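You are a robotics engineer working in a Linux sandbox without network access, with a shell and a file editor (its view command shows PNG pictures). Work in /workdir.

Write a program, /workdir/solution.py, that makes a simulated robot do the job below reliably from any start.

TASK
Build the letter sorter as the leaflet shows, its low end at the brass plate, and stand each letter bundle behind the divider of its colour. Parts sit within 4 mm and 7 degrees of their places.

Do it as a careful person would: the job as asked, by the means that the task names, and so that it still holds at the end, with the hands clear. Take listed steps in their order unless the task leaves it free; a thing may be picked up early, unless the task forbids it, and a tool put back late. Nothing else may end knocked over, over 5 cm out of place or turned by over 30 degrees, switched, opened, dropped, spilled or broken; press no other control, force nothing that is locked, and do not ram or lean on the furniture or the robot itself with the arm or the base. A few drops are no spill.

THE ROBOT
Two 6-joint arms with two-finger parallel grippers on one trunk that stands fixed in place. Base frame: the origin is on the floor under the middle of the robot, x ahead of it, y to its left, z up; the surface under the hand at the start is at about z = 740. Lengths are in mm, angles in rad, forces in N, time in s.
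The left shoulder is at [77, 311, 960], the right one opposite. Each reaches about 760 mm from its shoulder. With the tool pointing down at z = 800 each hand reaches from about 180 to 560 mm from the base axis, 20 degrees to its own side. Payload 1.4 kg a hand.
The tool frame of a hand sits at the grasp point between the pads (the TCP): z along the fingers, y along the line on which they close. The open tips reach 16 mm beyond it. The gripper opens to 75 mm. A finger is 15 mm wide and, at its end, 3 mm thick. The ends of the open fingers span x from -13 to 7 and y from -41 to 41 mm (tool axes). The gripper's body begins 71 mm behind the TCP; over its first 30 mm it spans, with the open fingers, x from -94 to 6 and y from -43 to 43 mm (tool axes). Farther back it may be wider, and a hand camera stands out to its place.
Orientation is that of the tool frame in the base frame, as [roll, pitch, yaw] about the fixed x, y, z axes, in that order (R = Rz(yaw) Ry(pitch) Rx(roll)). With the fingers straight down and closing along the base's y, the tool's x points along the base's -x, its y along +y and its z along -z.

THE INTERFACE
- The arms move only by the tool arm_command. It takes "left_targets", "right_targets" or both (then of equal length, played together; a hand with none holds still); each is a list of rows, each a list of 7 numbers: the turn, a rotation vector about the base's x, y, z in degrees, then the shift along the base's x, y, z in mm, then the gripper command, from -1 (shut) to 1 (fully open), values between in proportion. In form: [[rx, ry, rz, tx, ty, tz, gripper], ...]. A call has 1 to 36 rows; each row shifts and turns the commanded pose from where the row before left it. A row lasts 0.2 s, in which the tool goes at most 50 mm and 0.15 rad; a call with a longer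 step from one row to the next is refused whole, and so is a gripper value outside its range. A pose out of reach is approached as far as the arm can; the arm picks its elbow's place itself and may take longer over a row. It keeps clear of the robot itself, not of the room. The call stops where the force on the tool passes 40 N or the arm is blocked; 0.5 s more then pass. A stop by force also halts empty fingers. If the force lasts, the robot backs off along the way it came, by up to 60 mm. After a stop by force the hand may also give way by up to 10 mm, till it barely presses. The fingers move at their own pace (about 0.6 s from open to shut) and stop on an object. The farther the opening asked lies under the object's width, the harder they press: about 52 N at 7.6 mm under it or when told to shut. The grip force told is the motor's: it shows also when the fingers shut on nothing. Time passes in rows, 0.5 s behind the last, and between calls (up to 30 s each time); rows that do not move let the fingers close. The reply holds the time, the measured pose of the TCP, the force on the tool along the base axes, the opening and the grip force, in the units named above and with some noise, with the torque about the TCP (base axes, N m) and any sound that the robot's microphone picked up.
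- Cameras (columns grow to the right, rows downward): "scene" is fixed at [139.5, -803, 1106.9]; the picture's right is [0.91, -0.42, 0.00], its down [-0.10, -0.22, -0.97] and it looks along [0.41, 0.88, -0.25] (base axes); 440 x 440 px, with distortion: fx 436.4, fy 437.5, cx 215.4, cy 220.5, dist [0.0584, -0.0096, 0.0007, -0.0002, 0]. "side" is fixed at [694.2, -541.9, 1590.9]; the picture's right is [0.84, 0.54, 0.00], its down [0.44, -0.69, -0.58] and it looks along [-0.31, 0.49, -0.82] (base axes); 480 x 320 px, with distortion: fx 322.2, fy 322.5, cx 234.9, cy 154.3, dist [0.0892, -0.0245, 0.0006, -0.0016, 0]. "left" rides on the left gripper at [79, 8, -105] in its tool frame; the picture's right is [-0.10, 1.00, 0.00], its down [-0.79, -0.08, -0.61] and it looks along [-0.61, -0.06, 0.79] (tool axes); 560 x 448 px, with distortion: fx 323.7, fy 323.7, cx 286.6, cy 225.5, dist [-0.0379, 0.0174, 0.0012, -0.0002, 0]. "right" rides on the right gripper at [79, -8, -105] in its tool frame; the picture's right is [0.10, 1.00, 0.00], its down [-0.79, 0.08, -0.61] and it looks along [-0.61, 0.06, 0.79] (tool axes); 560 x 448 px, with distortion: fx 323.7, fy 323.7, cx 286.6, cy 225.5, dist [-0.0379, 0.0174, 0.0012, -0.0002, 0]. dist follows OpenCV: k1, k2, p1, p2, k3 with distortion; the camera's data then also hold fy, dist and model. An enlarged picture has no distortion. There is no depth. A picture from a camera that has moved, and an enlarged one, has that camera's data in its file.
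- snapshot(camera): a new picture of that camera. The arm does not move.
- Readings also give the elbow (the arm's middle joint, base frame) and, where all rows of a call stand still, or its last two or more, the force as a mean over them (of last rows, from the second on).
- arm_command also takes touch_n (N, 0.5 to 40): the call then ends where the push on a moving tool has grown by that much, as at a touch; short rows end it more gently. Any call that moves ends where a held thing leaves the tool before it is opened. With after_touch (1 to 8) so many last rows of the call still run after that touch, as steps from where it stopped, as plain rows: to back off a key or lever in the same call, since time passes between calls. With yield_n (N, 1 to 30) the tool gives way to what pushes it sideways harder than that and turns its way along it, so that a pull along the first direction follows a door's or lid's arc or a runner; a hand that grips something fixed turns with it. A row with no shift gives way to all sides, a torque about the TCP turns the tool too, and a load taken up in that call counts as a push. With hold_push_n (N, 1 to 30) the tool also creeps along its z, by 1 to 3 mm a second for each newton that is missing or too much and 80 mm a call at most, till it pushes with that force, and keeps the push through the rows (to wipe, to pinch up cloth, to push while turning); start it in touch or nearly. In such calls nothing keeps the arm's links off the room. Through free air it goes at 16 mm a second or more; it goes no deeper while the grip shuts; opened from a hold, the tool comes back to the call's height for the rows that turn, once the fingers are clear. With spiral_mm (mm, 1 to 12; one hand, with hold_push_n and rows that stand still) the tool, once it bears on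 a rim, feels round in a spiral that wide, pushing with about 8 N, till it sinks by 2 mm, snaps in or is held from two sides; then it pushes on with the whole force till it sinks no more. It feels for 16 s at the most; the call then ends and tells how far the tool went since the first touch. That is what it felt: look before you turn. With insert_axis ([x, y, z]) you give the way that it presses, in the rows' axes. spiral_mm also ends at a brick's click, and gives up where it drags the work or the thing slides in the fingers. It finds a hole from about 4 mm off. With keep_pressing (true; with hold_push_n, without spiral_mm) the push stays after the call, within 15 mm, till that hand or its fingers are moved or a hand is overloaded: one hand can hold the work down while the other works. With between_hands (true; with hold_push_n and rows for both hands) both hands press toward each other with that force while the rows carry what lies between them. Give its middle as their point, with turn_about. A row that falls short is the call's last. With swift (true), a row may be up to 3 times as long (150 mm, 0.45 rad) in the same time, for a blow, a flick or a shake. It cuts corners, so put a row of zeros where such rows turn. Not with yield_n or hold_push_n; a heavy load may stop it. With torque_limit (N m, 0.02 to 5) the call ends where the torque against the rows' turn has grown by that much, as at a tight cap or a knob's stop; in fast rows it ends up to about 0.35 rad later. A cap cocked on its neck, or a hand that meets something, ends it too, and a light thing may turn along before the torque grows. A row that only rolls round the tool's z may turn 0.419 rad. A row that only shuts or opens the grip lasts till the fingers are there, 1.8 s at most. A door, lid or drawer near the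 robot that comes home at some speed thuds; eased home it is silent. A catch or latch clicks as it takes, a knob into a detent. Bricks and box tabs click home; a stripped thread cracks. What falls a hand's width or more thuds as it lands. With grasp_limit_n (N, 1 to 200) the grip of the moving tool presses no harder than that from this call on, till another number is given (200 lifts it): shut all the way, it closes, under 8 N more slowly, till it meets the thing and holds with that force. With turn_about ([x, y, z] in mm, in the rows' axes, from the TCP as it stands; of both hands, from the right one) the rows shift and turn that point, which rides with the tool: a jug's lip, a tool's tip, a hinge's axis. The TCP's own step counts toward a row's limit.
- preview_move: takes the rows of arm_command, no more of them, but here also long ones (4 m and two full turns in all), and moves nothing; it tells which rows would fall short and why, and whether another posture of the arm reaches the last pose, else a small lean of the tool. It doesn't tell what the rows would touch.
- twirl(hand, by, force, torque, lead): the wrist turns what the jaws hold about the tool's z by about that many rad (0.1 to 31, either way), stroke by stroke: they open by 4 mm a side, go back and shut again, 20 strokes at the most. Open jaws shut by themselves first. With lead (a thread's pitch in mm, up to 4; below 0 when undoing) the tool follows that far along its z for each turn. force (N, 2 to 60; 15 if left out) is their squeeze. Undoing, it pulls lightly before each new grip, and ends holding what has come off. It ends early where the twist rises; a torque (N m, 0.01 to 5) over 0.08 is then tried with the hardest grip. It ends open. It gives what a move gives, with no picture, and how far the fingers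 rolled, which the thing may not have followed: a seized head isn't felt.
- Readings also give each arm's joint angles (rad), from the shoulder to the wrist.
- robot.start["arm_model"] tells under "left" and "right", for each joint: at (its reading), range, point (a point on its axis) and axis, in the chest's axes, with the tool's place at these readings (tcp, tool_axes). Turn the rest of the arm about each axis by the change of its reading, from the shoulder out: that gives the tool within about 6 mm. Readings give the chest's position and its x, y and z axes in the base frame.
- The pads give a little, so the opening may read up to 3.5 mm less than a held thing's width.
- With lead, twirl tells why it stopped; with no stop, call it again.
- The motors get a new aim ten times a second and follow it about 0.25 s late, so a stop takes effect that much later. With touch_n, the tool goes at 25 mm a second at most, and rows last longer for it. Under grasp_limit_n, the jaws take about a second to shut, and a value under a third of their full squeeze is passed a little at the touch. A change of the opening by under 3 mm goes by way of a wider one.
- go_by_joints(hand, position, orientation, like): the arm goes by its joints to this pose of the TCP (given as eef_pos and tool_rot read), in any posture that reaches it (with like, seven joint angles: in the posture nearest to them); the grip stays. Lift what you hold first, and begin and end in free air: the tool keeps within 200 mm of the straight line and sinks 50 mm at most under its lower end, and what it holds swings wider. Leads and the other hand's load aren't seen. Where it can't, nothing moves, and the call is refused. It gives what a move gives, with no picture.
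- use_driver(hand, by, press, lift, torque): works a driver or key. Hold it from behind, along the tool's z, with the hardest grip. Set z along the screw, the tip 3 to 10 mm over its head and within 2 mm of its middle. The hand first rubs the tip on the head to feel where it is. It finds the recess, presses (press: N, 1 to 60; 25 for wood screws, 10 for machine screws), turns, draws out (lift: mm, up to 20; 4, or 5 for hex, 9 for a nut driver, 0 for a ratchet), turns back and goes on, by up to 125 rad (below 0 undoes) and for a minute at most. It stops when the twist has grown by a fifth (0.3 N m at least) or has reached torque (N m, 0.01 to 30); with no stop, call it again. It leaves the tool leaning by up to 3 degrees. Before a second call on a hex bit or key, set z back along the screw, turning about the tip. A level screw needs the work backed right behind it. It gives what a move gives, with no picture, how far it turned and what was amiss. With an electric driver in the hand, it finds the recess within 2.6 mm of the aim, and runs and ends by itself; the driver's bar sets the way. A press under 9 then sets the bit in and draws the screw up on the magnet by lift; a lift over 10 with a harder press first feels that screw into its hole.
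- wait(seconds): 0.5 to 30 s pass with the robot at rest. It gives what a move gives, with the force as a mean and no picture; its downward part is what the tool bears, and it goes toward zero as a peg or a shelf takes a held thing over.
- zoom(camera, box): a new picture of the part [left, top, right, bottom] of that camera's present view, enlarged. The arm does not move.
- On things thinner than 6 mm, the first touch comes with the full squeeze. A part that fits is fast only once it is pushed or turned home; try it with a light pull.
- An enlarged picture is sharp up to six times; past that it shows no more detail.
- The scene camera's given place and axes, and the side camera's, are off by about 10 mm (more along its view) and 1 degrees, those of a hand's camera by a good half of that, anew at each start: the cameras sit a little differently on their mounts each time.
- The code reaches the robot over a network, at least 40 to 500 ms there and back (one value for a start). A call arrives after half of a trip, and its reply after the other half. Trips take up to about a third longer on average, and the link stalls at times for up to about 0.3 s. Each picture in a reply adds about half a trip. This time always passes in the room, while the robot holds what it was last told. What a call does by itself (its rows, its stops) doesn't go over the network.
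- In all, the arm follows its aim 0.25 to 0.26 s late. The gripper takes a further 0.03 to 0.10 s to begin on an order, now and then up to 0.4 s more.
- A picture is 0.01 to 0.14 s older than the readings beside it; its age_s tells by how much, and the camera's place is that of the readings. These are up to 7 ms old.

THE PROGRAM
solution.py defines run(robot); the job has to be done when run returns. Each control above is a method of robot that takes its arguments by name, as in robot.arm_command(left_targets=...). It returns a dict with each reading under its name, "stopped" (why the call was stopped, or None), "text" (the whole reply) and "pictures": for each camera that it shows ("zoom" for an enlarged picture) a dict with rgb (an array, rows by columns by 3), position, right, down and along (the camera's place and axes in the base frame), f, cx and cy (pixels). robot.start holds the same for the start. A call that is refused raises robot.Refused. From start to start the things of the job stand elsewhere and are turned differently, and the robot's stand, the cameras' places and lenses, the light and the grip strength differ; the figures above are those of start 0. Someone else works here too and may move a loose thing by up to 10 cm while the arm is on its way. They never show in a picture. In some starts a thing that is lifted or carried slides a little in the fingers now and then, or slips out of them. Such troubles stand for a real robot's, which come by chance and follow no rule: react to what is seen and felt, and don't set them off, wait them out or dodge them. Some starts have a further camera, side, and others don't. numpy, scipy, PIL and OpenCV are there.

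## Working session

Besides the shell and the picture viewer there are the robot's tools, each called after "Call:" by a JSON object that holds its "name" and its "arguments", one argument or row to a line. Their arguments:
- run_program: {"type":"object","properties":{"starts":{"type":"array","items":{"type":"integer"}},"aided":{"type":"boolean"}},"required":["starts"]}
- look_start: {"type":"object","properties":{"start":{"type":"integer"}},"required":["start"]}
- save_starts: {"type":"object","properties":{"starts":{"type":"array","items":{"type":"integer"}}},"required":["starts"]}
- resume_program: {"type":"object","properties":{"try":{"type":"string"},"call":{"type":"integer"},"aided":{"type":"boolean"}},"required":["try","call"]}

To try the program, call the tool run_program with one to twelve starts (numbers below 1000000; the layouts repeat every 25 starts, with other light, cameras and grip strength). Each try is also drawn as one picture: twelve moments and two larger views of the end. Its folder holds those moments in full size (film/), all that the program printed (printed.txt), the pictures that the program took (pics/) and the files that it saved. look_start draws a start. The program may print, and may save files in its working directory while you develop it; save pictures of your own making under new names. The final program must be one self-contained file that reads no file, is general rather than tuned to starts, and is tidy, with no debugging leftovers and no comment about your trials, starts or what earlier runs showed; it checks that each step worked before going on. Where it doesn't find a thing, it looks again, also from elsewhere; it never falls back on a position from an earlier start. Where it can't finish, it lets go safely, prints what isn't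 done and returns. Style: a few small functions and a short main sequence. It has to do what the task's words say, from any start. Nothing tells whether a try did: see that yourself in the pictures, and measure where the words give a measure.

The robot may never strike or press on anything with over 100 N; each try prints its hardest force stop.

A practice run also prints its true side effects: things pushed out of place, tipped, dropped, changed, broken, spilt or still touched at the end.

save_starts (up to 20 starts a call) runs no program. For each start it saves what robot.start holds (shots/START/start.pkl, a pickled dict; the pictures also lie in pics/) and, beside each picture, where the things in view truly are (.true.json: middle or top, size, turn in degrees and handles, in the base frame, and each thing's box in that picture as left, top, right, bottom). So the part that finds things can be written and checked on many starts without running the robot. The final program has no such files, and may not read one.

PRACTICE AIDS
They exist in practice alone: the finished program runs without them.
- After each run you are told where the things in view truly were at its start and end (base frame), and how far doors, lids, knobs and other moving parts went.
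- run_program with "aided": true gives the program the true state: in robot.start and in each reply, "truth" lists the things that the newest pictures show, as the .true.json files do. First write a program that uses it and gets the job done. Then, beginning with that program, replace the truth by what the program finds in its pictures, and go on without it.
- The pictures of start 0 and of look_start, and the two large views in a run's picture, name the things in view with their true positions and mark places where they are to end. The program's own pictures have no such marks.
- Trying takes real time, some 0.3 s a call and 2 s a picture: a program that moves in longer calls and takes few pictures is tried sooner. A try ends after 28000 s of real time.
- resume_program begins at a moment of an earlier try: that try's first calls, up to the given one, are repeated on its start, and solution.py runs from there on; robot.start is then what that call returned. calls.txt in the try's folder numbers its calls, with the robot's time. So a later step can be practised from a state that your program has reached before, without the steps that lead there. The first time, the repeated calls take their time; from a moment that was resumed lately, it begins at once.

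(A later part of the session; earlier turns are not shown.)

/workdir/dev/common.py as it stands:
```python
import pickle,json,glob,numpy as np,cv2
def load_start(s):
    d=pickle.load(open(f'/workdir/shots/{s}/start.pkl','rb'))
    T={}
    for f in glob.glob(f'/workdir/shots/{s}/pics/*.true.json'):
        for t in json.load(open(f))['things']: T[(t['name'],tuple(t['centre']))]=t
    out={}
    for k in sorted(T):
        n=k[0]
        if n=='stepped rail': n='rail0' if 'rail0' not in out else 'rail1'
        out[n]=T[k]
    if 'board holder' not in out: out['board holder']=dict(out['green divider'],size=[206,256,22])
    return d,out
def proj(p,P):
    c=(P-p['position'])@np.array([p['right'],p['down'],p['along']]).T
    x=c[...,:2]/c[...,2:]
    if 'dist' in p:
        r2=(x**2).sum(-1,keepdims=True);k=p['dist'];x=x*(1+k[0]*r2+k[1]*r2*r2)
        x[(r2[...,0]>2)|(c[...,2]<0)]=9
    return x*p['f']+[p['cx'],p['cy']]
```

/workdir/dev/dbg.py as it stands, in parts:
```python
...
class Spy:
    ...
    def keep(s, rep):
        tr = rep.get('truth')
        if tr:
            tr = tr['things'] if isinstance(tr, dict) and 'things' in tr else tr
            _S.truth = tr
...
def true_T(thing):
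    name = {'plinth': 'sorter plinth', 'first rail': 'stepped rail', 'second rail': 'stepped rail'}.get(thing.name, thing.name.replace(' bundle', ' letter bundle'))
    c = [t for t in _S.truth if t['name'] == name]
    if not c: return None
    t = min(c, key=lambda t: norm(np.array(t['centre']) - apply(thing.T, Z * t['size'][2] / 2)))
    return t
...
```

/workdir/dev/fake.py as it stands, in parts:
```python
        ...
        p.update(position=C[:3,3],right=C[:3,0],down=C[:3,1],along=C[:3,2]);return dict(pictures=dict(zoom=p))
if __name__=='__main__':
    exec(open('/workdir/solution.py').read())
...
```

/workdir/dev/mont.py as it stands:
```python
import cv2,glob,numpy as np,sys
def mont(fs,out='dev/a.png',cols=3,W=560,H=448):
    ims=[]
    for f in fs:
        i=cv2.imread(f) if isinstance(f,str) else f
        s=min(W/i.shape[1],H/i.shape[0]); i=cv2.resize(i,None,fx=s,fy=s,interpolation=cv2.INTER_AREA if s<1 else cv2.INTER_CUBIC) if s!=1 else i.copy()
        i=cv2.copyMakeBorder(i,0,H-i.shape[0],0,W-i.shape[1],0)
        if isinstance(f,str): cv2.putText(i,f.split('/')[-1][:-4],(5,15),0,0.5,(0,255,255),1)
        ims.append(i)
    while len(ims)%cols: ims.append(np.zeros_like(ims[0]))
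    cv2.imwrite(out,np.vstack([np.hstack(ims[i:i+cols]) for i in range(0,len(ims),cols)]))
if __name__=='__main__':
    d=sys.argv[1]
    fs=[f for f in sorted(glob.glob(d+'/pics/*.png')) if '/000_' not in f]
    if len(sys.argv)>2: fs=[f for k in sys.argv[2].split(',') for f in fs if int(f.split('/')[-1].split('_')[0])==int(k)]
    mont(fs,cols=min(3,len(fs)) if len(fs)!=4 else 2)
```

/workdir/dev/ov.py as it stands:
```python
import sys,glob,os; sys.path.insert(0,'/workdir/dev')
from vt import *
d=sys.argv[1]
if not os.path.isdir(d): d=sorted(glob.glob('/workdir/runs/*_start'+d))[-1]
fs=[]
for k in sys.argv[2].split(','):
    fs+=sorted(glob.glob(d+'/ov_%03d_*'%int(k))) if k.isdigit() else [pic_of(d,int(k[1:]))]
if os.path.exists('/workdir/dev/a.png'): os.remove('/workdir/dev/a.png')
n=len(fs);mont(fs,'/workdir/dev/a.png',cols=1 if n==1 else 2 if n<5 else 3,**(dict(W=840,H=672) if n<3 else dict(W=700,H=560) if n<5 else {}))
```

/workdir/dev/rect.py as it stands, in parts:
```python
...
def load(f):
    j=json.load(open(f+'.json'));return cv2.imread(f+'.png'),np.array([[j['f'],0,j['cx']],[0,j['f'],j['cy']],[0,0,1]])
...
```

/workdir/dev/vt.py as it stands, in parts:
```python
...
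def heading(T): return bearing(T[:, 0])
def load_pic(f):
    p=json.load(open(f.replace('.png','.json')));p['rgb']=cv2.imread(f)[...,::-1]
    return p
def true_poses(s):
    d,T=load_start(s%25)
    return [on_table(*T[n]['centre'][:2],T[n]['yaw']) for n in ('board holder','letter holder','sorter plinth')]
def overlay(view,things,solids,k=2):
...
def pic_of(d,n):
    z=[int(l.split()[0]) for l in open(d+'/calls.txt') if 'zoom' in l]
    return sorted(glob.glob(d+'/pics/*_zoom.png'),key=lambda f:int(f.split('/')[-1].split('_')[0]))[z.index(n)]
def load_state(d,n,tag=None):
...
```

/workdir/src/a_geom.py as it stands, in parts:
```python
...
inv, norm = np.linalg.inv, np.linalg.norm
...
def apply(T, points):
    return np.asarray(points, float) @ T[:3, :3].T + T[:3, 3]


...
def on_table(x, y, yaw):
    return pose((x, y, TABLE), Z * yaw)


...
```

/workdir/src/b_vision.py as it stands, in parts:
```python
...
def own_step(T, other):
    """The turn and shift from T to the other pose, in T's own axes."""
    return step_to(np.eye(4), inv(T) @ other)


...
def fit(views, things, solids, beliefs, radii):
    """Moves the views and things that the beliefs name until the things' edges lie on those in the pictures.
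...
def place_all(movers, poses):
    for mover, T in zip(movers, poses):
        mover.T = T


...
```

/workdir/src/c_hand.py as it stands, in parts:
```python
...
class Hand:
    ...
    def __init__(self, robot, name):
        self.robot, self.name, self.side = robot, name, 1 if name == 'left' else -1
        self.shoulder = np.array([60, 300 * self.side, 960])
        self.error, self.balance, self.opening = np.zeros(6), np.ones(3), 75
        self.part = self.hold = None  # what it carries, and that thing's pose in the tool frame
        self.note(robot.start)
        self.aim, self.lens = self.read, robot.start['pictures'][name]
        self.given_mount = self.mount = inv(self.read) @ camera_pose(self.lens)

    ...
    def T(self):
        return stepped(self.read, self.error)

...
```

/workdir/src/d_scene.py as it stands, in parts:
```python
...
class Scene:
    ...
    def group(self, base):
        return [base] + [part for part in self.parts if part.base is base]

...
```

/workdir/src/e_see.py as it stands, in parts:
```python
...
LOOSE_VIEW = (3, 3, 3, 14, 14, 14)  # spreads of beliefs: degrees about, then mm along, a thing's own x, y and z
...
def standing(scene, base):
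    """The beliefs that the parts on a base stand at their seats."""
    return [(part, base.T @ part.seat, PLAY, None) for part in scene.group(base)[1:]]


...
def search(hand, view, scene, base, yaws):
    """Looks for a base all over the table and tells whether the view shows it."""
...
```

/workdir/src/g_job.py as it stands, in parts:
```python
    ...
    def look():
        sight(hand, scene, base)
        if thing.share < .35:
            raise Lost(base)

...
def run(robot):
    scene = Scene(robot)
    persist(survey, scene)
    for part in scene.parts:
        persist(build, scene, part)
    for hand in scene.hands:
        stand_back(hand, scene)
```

```bash
cd /workdir/runs && grep -h -B3 -A6 'STOPPED' 020_start14/log.txt 020_start18/log.txt | cut -c1-330; sed -n '/build yellow divider/,$p' 020_start10/log.txt | grep -v 'sight r' | cut -c1-165 | head -50; ls 020_start14/film; cd ../dev; python3 - <<'E'
from mont import mont
import glob
fs=[sorted(glob.glob('/workdir/runs/020_start%d/film/*'%s))[-1] for s in (10,14,18)]
print(fs)
E
```

```text
214  410   follow l 2 -> [436.6 265.4 830.9] lag [0.4 0.1 0.4 0.1 0.4 2.1] F [-1 0 -1]
215  410   sight r plinth 0.84 (8 8 8 6 8 8) e [0.9 2.2 1.7 0.8 -5.7 -3.5] err [-4.1 -6.6] 1.1
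215  410   put green divider
216  414    STOPPED stopped in row 12 (left hand): the held thing left the tool; the commanded pose is now the measured one t: 413.7 | left_eef_pos: [437.9, 270.3, 1003.2] | left_tool_rot: [3.042, 0.021, 1.332] | left_ft_force: [-1.5, 0.5, -0.7] | left_ft_torque: [0.02, -0.02, 0.01] | left_gripper_width: 0.0 | left_gripper_force
216  414    SOUND heard: thud
216  414    !! follow the left hand was stopped in row 12 (left hand): the held thing left the tool
216  414    !! put the left hand was stopped in row 12 (left hand): the held thing left the tool
216  414   !! build the left hand was stopped in row 12 (left hand): the held thing left the tool
216  414  recover
217  419   follow l 18 -> [263.8 168.9 1046.8] lag [0.3 0.1 0 -0.3 0.5 0.1] F [0 0 0]
--
121  253   follow l 2 -> [362.3 180.6 830] lag [0.8 -0.1 -0.2 -0.8 1.4 0.8] F [0 0 -0]
122  253   sight r plinth 0.78 (9 5 8 7) e [0.9 1.5 -1.3 0 -4 -0.7] err [3.5 -8] -0.5
122  253   put blue divider
123  258    STOPPED stopped in row 15 (left hand): the held thing left the tool; the commanded pose is now the measured one t: 257.5 | left_eef_pos: [354.4, 133.4, 1005.1] | left_tool_rot: [3.094, -0.017, 1.402] | left_ft_force: [0.8, -0.7, 1.5] | left_ft_torque: [0.02, 0.03, -0.02] | left_gripper_width: 0.0 | left_gripper_force
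123  258    SOUND heard: thud
123  258    !! follow the left hand was stopped in row 15 (left hand): the held thing left the tool
123  258    !! put the left hand was stopped in row 15 (left hand): the held thing left the tool
123  258   !! build the left hand was stopped in row 15 (left hand): the held thing left the tool
123  258  recover
124  262   follow l 17 -> [273.3 174.6 1029.9] lag [-0.1 -0.2 0.3 0.6 -0.8 0.4] F [0 1 -1]
201  391  build yellow divider
202  399   follow l 19 -> [318.8 320.8 961.8] lag [-0.2 0.5 -0.3 1 -0.7 -0] F [-1 0 -1]
203  401   follow r 4 -> [207.7 -248.5 1001.8] lag [0.6 0.4 -0.1 -1.6 0.9 -0.2] F [1 0 0]
203  401   take left yellow divider x 0 lean 0
204  401    sight l board 0.85 (8 9) e [-1 -0.2 -0.7 8.5 0 -2.7] err [12.1 2.2] -0.5
205  404    follow l 6 -> [319.4 316.6 868] lag [0.3 0 0.1 1.1 0.9 -0] F [-1 1 -0]
206  404    sight l board 0.77 (7 9) e [-0.9 0.2 -0.7 7.9 0.1 -1.7] err [10.1 3.7] -0.3
207  407    follow l 4 -> [321.1 317.4 808.2] lag [0.5 0.3 0.2 -0.8 1.8 -0.1] F [0 1 0]
208  409    grip l 0 -> 3.1
208  409   take width 3.1 off [0.4 0 0.1 -2.6 -0.5 -0.3]
209  411   follow l 2 -> [320.9 317.1 832] lag [0.3 -0.1 0.1 -0.6 2.1 1.1] F [-1 0 -1]
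210  411   put yellow divider
211  418    follow l 24 -> [324.6 6 1013] lag [0.1 -0.2 0.4 1.8 2.6 -0.7] F [-1 0 0]
213  418    watch 0.93 0.88 off [7.7 -4.1 -1.1 -2.2 -1.8 171.3] hold [0 0.1 -0.3 -0.4 0.3 -2] err [-1.2 0.6 -0.2] yaw 0.7 tilt 9
214  424    follow l 7 -> [333.4 1.2 907.4] lag [-0.3 0.4 -0.4 -1.7 -1.7 0] F [1 -1 -0]
216  424    watch 0.93 0.84 off [0.4 0.3 0.6 -2.5 2.2 65] hold [0.1 0.2 -0.3 0.9 0.4 -2.1] err [0.4 0.7 0] yaw 0.6 tilt 0
217  427    follow l 2 -> [333.3 1.1 907.1] lag [0 0.4 -0.5 -2.4 -2 0.7] F [0 0 -1]
219  427    watch 0.95 0.85 off [0.1 -0.1 0.2 -0.2 0.9 64.5] hold [0.1 0.3 -0.3 0.9 0.4 -2] err [0.2 0.1 0.5] yaw 0.2 tilt 0
220  430    follow l 2 -> [333.2 0.4 887.8] lag [-0.2 0.4 -0.3 -2.7 -1.3 0.1] F [-1 1 -1]
222  430    watch 0.94 0.86 off [0 0.1 -0.1 1.2 0.6 46.1] hold [0.4 0.2 -0.2 2.5 0.9 -0.2] err [1.5 0.9 2.1] yaw -0.1 tilt 0
223  433    follow l 2 -> [332.8 1.8 886.5] lag [-0.1 0.1 -0.3 -2.5 -1.3 0.1] F [1 1 1]
225  433    watch 0.91 0.85 off [-0.4 -0.2 -0.3 0.6 -1.8 44.8] hold [0 0.4 -0.3 1.3 0.3 -1.5] err [0.6 -0.2 0.8] yaw -0.3 tilt 1
226  437    follow l 2 -> [333 1.7 886.3] lag [0.1 0.1 -0.1 -2.5 -1.8 1] F [0 0 -0]
228  437    watch 0.92 0.84 off [0.1 -0.2 -0.2 -0.8 0.1 43.6] hold [0.1 0.3 -0.3 1.1 0.4 -2] err [0.3 0.5 0.6] yaw -0.2 tilt 0
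229  442    follow l 3 -> [332.3 0.9 842.4] lag [0.2 0.3 0.2 -2 -1.4 -1.9] F [-1 -1 3]
231  442    watch 0.86 0.76 off [0.3 0.3 0.1 -3.8 0.9 -0.2] hold [0.2 0.5 -0.2 2.3 0.6 -2.6] err [-2 0.2 -0.2] yaw 0.1 tilt 0
231  442    !! put the yellow divider has not gone in
231  442   !! build the yellow divider has not gone in
231  442  recover
231  442  build yellow divider
231  442   plinth_slide None
232  452   follow r 3 -> [206.2 -247.2 1003.2] lag [-0.3 -0.3 0.2 0.5 -0.6 -0.9] F [0 0 -1]
233  452   put yellow divider
234  456    follow l 12 -> [327.4 7 1010.9] lag [0.1 0.2 -0.1 -1.9 -1.1 -0.5] F [-1 1 -1]
236  456    watch 0.95 0.87 off [6.6 -4.7 -0.1 6.4 -0.3 168.8] hold [0 0.4 -0.3 2 0.3 -2.2] err [0.5 0.3 0.4] yaw 0.6 tilt 8
237  462    follow l 7 -> [334.5 2.5 907.3] lag [-0.2 0.1 -0.1 -0.8 -0.6 0.3] F [0 0 -0]
239  462    watch 0.95 0.84 off [0 0.2 0.1 -0.3 0.6 65] hold [0 0.4 -0.4 1.7 0.3 -1.7] err [1.3 0.1 -0] yaw 0.1 tilt 0
240  465    follow l 2 -> [332.9 0.7 887.3] lag [-0.3 0.3 0 -0.4 0.2 0] F [1 0 -0]
242  465    watch 0.94 0.84 off [0.1 0.2 0.1 -1.1 0.7 45.3] hold [0.1 0.4 -0.3 0.8 0.4 -2.1] err [0.5 0.2 0.3] yaw 0.1 tilt 0
243  468    follow l 2 -> [333.4 0.3 887.4] lag [-0.1 0.1 -0.1 -0.6 0.9 -0.1] F [1 0 -0]
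245  468    watch 0.94 0.83 off [-0.1 -0.2 0.2 0.3 0.1 45.1] hold [0.1 0.4 -0.3 0.6 0.4 -2.1] err [0.4 0.4 0.1] yaw 0.2 tilt 1
246  473    follow l 3 -> [334.9 1.8 841.7] lag [-0.3 0.5 -0.3 -1.8 -0.4 -2.5] F [0 -1 6]
248  473    watch 0.81 0.56 off [0.7 2.3 -8.4 -9.3 14.4 -5.8] hold [0 1.3 -0.4 0.6 0.2 -3.1] err [-6.1 13.3 -5.8] yaw -8.4 tilt 0
248  473    !! put the yellow divider has not gone in
248  473   !! build the yellow divider has not gone in
248  473  recover
248  473  build yellow divider
248  473   plinth_slide None
249  483   follow r 3 -> [226.8 -243.3 1000.7] lag [-0.4 0.2 -0.1 1.7 -1.1 -0.2] F [0 0 -0]
250  483   put yellow divider
00_0s.png
01_49s.png
02_77s.png
03_111s.png
04_139s.png
05_180s.png
06_228s.png
07_268s.png
08_351s.png
09_438s.png
10_532s.png
11_659s.png
['/workdir/runs/020_start10/film/11_596s.png', '/workdir/runs/020_start14/film/11_659s.png', '/workdir/runs/020_start18/film/11_262s.png']
```

```bash
cd /workdir && python3 dev/ov.py runs/020_start10 231,248; cd dev; python3 - <<'E'
from vt import *
mont([pic_of('/workdir/runs/020_start14',218),pic_of('/workdir/runs/020_start18',125),'/workdir/runs/020_start14/film/11_659s.png','/workdir/runs/020_start18/film/11_262s.png'],'b.png',cols=2,W=700,H=560)
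E
```

```text
(no output)
```

View /workdir/dev/a.png

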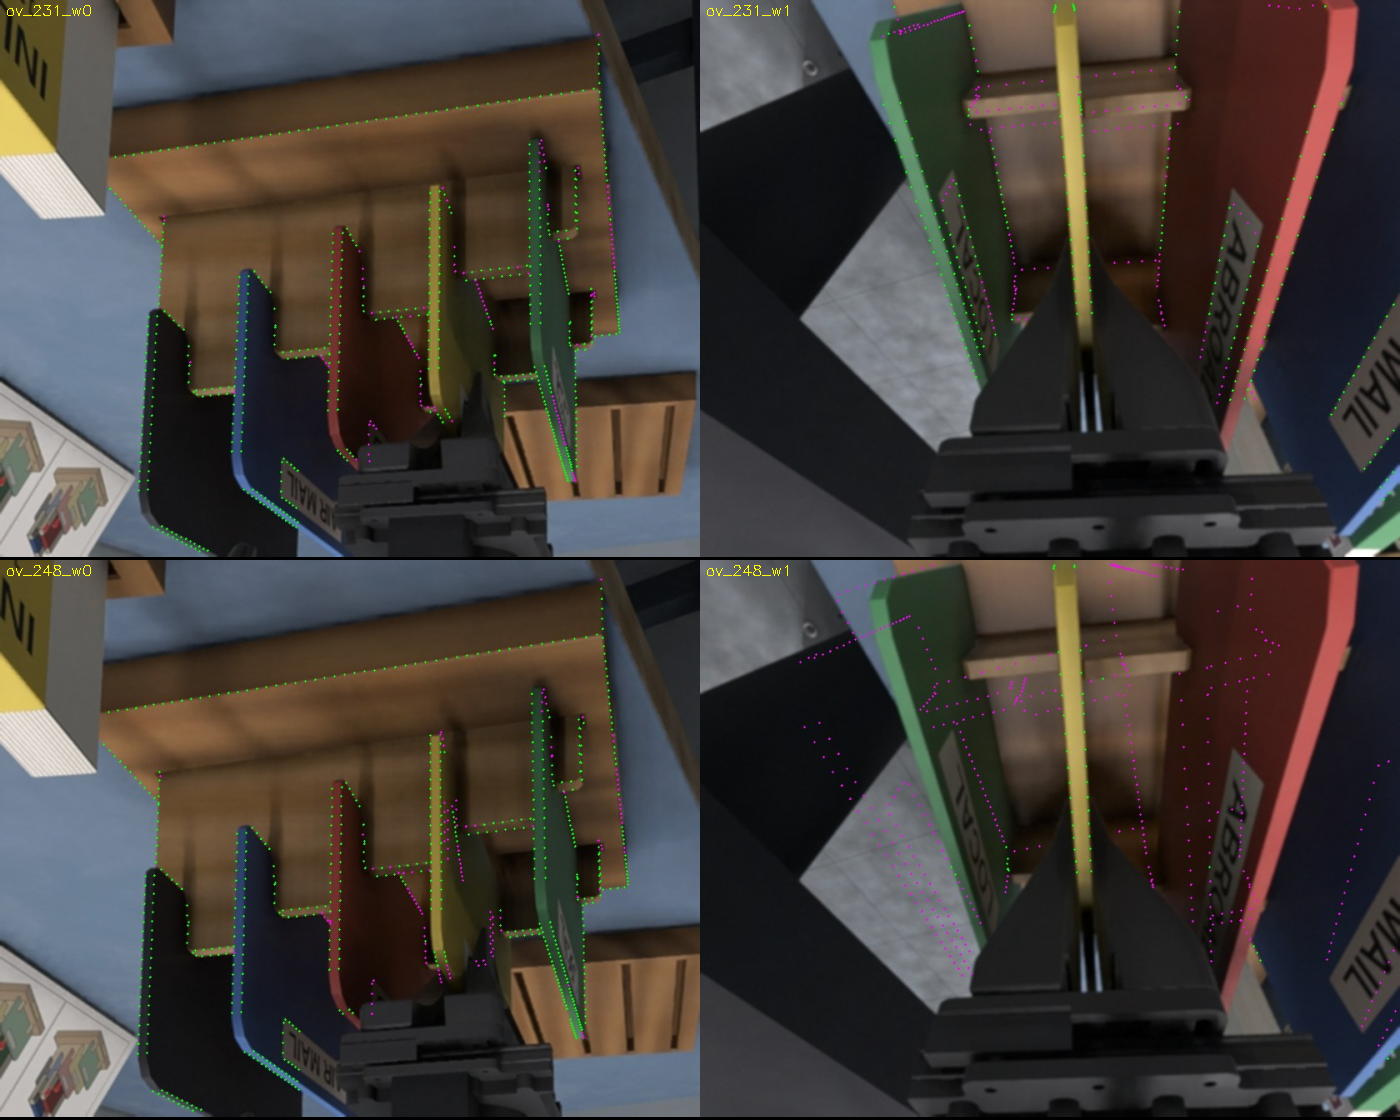

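View /workdir/dev/b.png

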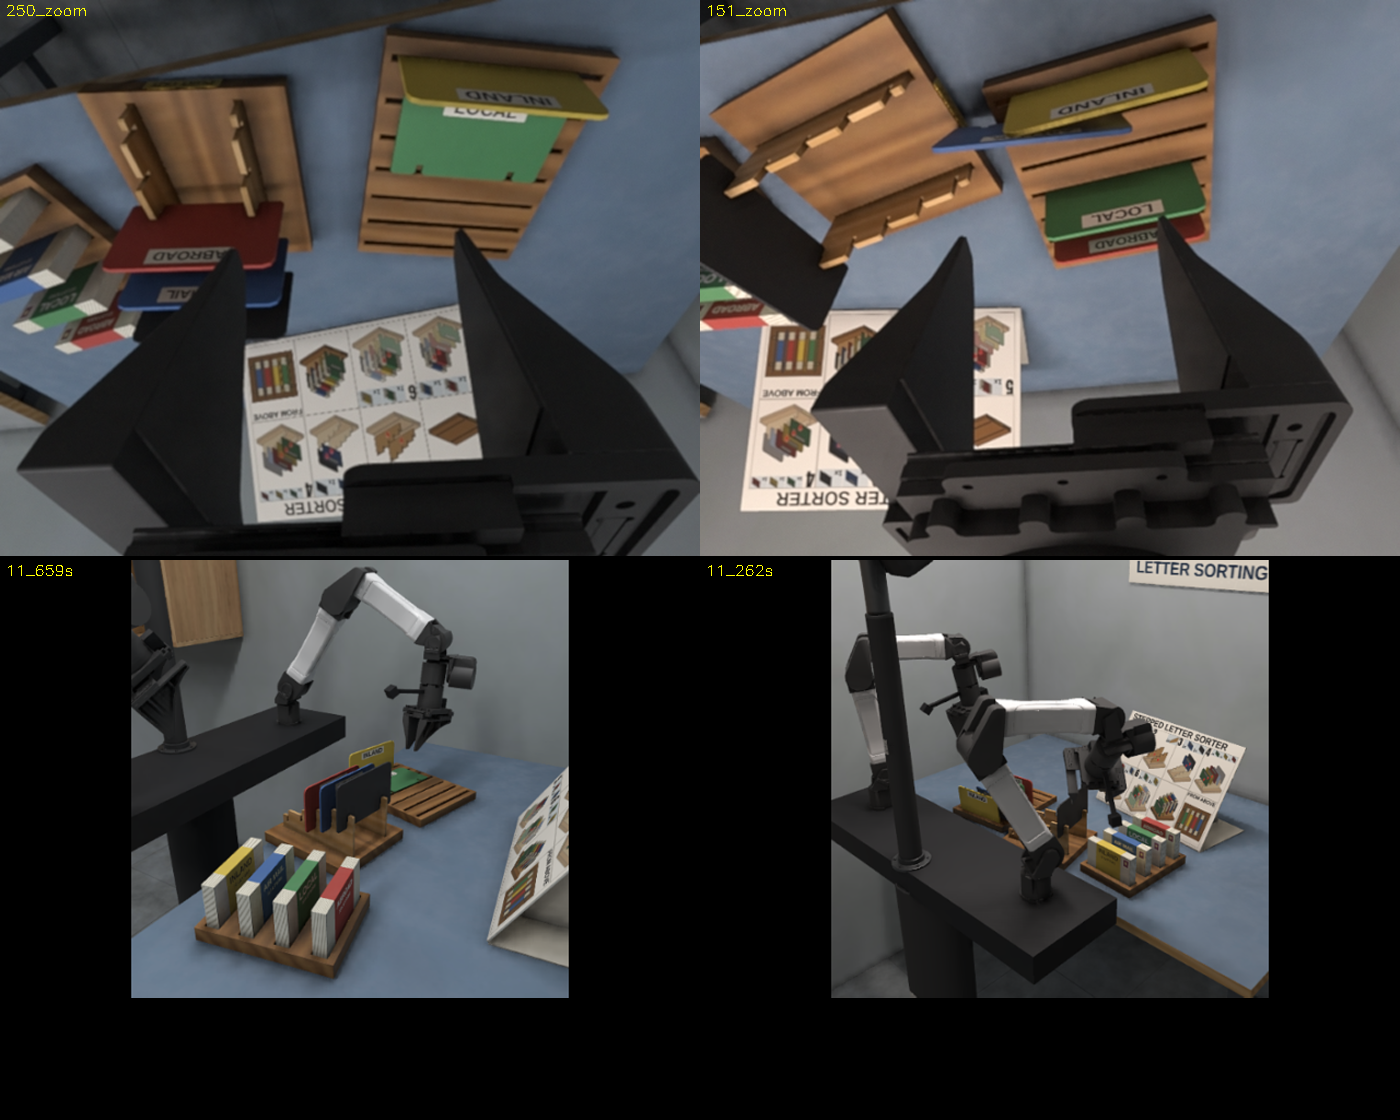

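```bash
cd /workdir/runs && for s in 1 17 19 20; do echo == $s; grep -B4 '!! \(put\|take\|sight\|build.*stayed\)' 020_start$s/log.txt | grep -v 'follow\|grip' | cut -c1-165; done; echo; python3 - <<'E'
import glob,re,numpy as np
for f in sorted(glob.glob('/workdir/runs/0[12][90]_*/log.txt')):
    prev=None;name=None
    for l in open(f):
        m=re.search(r' take (\w+ \w+ \w+) x',l)
        if m: prev=np.zeros(6);name=m[1]
        m=re.search(r'watch ([\d.]+) ([\d.]+) off \[(.*?)\] hold \[(.*?)\] (.*)',l)
        if m and prev is not None:
            h=np.array(m[4].split(),float)
            if abs(h-prev)[1]>4.5 or abs(h-prev)[3:].max()>9: print(f[14:-8],name,l.strip()[:150])
            prev=h
E
```

```text
== 1
128  286   take left black divider x -66 lean -19
129  286    lost 0.24 err [-10.6 10.7] 0.2
129  286    !! sight the board holder is not where it was
129  286    !! take the board holder is not where it was
--
414  875    let_go
417  878    lost 0.23 err [14.5 -41.8] -2.2
417  878    !! sight the letter holder is not where it was
== 17
 99  208    watch 0.91 0.92 off [-0.1 -0.1 0.4 0.9 0.1 20.3] hold [0.4 0 0.4 0.9 0.1 -4.5] err [-1.4 0.5 0.3] yaw 0.4 tilt 0
101  210    sight r plinth 0.90 (9 9) e [2.7 2.6 -3.1 0 -7.3 -0.5] err [2 -10.9] -0.6
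102  210    watch 0.92 0.93 off [-0.3 -0.1 0.1 2.6 -1.5 13.9] hold [0.7 0.9 0.7 -0.3 0.2 -3.3] err [-0.8 0 -0.1] yaw 0.1 tilt 1
102  210    !! put the second rail has not gone in
--
115  233    watch 0.89 0.89 off [-0.5 0.3 0.2 0 -0.4 19.4] hold [0.5 1.4 0.5 -0.9 0 -2.9] err [-1.2 -0.1 -0.6] yaw 0.2 tilt 1
117  236    sight r plinth 0.88 (9 8) e [2.1 2.7 -3.2 0 -7.8 -1.1] err [1 -8.4] -0.1
118  236    watch 0.89 0.90 off [0.4 -0.2 0 1.8 -1.9 13.9] hold [0.9 2.9 0.8 -2.8 0.2 -0.8] err [-1 0.1 -0.1] yaw -0.0 tilt 0
118  236    !! put the second rail has not gone in
== 19
315  617    watch 0.84 0.90 off [0.1 -0.1 0.2 -0.8 0.6 14.4] hold [-0.7 0 -0.3 0.4 -0.7 0.9] err [1.2 -0.5 0.4] yaw 0.2 tilt 0
317  622    sight l plinth 0.86 (6 7 7 9 9 9 8 9 9 7) e [1.6 1.9 0.1 6 9.9 -6.7] err [7.2 3.9] -0.8
318  622    watch 0.66 0.76 off [0.2 -0.4 0.1 17.7 -0.2 -0.5] hold [-0.8 0 -0.4 0.3 -0.8 0.7] err [17.6 -1.2 -0.6] yaw 0.1 tilt 0
318  622    !! put the green bundle has not gone in
== 20
152  309   take left blue divider x 0 lean 20
153  309    lost 0.18 err [-3.5 8.5] 0.4
153  309    !! sight the board holder is not where it was
153  309    !! take the board holder is not where it was
--
216  436    let_go
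219  441   sight r plinth 0.79 (9 9 9 8 7 4) e [-0.8 2 -3.1 -1.9 -1.4 -1.3] err [4.5 0] -0.4
219  441   !! build the red divider has not stayed in its place
--
319  647    watch 0.78 0.79 off [0.1 0 -0.2 1 0.1 44] hold [0 0 -0.4 -4 -0.1 -0.7] err [-0.6 -2 -0] yaw -0.2 tilt 0
321  652    sight r plinth 0.90 (8 8 8 9 9 9 5) e [-0.4 0.5 -3.1 -1 -1 1.2] err [-1.2 2.1] 0.6
322  652    watch 0.83 0.80 off [1.7 0 0 2.4 1.9 27.5] hold [-0.1 0 -0.5 -3.7 -0.4 -0.6] err [-1.3 -1.5 -0.6] yaw -0.0 tilt 2
322  652    !! put the yellow divider has not gone in

019_start11 left yellow divider 283  588    watch 0.94 0.92 off [9.9 -6.4 -0.2 7.7 -3.6 173.8] hold [-0.1 -0.1 -0.1 11.9 0 -0.6] err [-1.3 -0.4 0.8] yaw 0.2 tilt 12
019_start2 right first rail 130  315    watch 0.86 0.88 off [-11.5 -11.5 -0.4 -1.3 -3 150] hold [0.6 30.6 0 -143.6 0.3 10.4] err [0.6 -0.2 0.1] yaw -0.2 tilt 16
019_start2 left yellow divider 317  680    watch 0.90 0.90 off [5.6 -8.3 -0.7 -11 -9 175.3] hold [0 0.2 0 -9.7 -0.1 -1.1] err [0.5 0.6 0.6] yaw -0.1 tilt 10
020_start1 left first rail 88  219    watch 0.83 0.81 off [-1.5 -8.6 -0.3 6.1 -2.1 116.4] hold [0.4 -0.5 -0.2 -1.2 0.5 -9.7] err [-1.1 1.4 -0.2] yaw -0.2 tilt 9
```

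```bash
cd /workdir/dev && cat > t15.py <<'E'
"""replays the watches of runs: usage t15.py out run..."""
from vt import *
def true_T(truth,thing):
    name = {'plinth': 'sorter plinth', 'first rail': 'stepped rail', 'second rail': 'stepped rail'}.get(thing.name, thing.name.replace(' bundle', ' letter bundle'))
    c = [t for t in truth if t['name'] == name]
    return c and min(c, key=lambda t: norm(np.array(t['centre']) - apply(thing.T, Z * t['size'][2] / 2)))
def rel_err(truth,sc,part):
    pl=sc.plinth;a,b=true_T(truth,part),true_T(truth,pl)
    if not a or not b: return np.full(4,np.nan)
    P=on_table(*b['centre'][:2],b['yaw'])
    return np.r_[apply(inv(pl.T)@part.T,Z*a['size'][2]/2)-apply(inv(P),a['centre']),(heading(inv(pl.T)@part.T)-a['yaw']+b['yaw']+90)%180-90]
def case(d,n):
    sc,(side,),S,by=load_state(d,n-1,'s')
    hand=[h for h in sc.hands if h.part][0];p=load_pic(pic_of(d,n))
    for t in sc.things: t.place=S['place'][t.name] if 'place' in S else t.place
    hand.robot.f=pic_of(d,n);hand.given_mount=S['hands'][hand.name].get('given_mount',hand.given_mount)
    if 'lens' in S['hands'][hand.name]: hand.lens=dict(S['hands'][hand.name]['lens'],rgb=hand.lens['rgb'])
    return sc,hand,side,S
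def trials_of(hand,scene,side):
    part, plinth = hand.part, scene.plinth
    own=hand.look()
    movers=[side,own,part]+scene.group(plinth)[1:]
    start,out,riders=[m.T for m in movers],[],side.riders
    for radii,slip in (((),0),((6,4),0),((18,6,4),0),((50,12,4),0),((18,6,4),1),((50,12,4),1)):
        place_all(movers,start);side.riders=riders;s0=0
        if radii: s0=fit([side],[part],scene.things+[hand],[(part,part.T,(3,4,3,12,12,12),None)],radii)
        if not slip: own.T=part.T@inv(hand.hold)@hand.mount
        beliefs=[(side,side.T,LOOSE_VIEW,None),(own,own.T,LOOSE_VIEW,None),(part,inv(hand.mount)@hand.hold,(.7,15,.7,20,1,20) if slip else (.7,2,.7,4,1,4),own)]+standing(scene,plinth)
        side.riders=riders+[(hand.shape,inv(side.T)@own.T@inv(hand.mount))]
        r=fit([side,own],scene.group(plinth)+[part],scene.things,beliefs,(12,5,4))
        out.append(np.r_[s0,r,part.share,rel_err(TR,scene,part),own_step(start[2],part.T)])
    return np.array(out)
if __name__=='__main__':
    res={}
    for d in sys.argv[2:]:
        ns=sorted(int(f.split('_')[-2]) for f in glob.glob(d+'/st_*_w.pkl'))
        log=open(d+'/log.txt').read().split('\n');keep=[]
        first=True
        for i,l in enumerate(log):
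            if ' put ' in l and '!!' not in l: first=True
            if ' watch ' in l and '!!' not in l:
                if first or 'let_go' in log[i+1] or '!!' in log[i+1]: keep.append(int(l.split()[0]))
                first=False
        for n in keep:
            sc,hand,side,S=case(d,n);TR=pickle.load(open(d+'/st_%03d_w.pkl'%n,'rb'))['truth']
            res[(d,n,hand.part.name)]=trials_of(hand,sc,side)
        pickle.dump(res,open(sys.argv[1],'wb'))
E
R=/workdir/runs; time (python3 t15.py /tmp/w1.pkl $R/020_start10 $R/020_start19 $R/014_start0 $R/020_start17 $R/019_start9 $R/013_start3 > /tmp/a.txt 2>&1 & python3 t15.py /tmp/w2.pkl $R/020_start20 $R/020_start1 $R/014_start2 $R/020_start13 $R/013_start23 > /tmp/b.txt 2>&1; wait; cat /tmp/a.txt /tmp/b.txt)
```

```text
Still running in the background as job /tmp/bash_jobs.1000/d281e0323aeb (pid 5760).
```

```bash
cat /tmp/bash_jobs.1000/d281e0323aeb/stdout | tail; cd /workdir/dev && cat > t16.py <<'E'
import pickle,numpy as np
np.set_printoptions(precision=2,suppress=True,linewidth=170)
R={**pickle.load(open('/tmp/w1.pkl','rb')),**pickle.load(open('/tmp/w2.pkl','rb'))}
print(len(R))
def old(A):
    best=1
    for i in (1,2,3):
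        if A[i,0]>A[best,0]: best=i
        if A[i,0]>.85: break
    return best
pol={'old':old,'first':lambda A:0,'max4':lambda A:np.argmax(A[:4,1]+A[:4,2]),'max6':lambda A:np.argmax(A[:,1]+A[:,2]),'max6b':lambda A:np.argmax(A[:,1]+A[:,2]/2-np.array([0,1,1,1,1,1])*.02),
 'max(0,2,3)':lambda A:[0,2,3][np.argmax((A[:,1]+A[:,2])[[0,2,3]])],'max(0,4,5)':lambda A:[0,4,5][np.argmax((A[:,1]+A[:,2])[[0,4,5]])]}
for n,p in pol.items():
    E=np.array([np.linalg.norm(A[p(A),3:6]) for A in R.values()]);E=E[~np.isnan(E)]
    print(n,np.percentile(E,[50,90,97]),(E>3).sum(),(E>6).sum(),E.max())
for k,A in R.items():
    e=np.linalg.norm(A[:,3:6],axis=1)
    if max(e[pol['max6'](A)],e[pol['max4'](A)],e[old(A)])>3.5: print(k[0][14:],k[1:], ' | '.join('%.2f %.2f %.0f'%(a[1],a[2],x) for a,x in zip(A,e)))
E
python3 t16.py
```

```text
245
old [0.95 2.13 4.48] 12 7 34.596026114256546
first [ 0.98  4.17 20.69] 29 23 45.473434471847135
max4 [0.94 2.   2.72] 6 2 34.596026114256546
max6 [0.93 2.01 2.72] 6 2 34.596026114256546
max6b [0.93 2.01 2.72] 6 2 34.596026114256546
max(0,2,3) [0.94 2.01 2.91] 7 3 34.596026114256546
max(0,4,5) [ 0.97  2.73 11.19] 22 13 45.76331340717216
020_start10 (248, 'yellow divider') 0.84 0.87 0 | 0.84 0.87 1 | 0.75 0.85 3 | 0.57 0.78 14 | 0.84 0.87 1 | 0.78 0.31 32
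020_start10 (253, 'yellow divider') 0.56 0.71 16 | 0.88 0.87 1 | 0.55 0.96 26 | 0.55 0.96 26 | 0.56 0.41 24 | 0.56 0.42 24
020_start10 (287, 'yellow divider') 0.47 0.46 41 | 0.47 0.45 39 | 0.51 0.66 35 | 0.52 0.64 35 | 0.46 0.27 46 | 0.44 0.11 47
020_start19 (318, 'green bundle') 0.87 0.79 1 | 0.87 0.79 1 | 0.76 0.55 15 | 0.76 0.63 16 | 0.88 0.77 1 | 0.88 0.78 1
019_start9 (196, 'green divider') 0.90 0.78 2 | 0.90 0.80 2 | 0.88 0.63 4 | 0.60 0.73 23 | 0.87 0.54 8 | 0.87 0.54 6
020_start1 (227, 'green divider') 0.65 0.58 23 | 0.89 0.71 11 | 0.81 0.94 7 | 0.92 0.95 3 | 0.60 0.76 15 | 0.61 0.71 18
020_start1 (242, 'green divider') 0.91 0.89 3 | 0.91 0.87 5 | 0.91 0.87 5 | 0.91 0.87 5 | 0.91 0.86 5 | 0.91 0.86 5
014_start2 (191, 'black divider') 0.87 0.77 10 | 0.88 0.77 10 | 0.90 0.84 10 | 0.89 0.84 10 | 0.82 0.89 9 | 0.81 0.89 9
```

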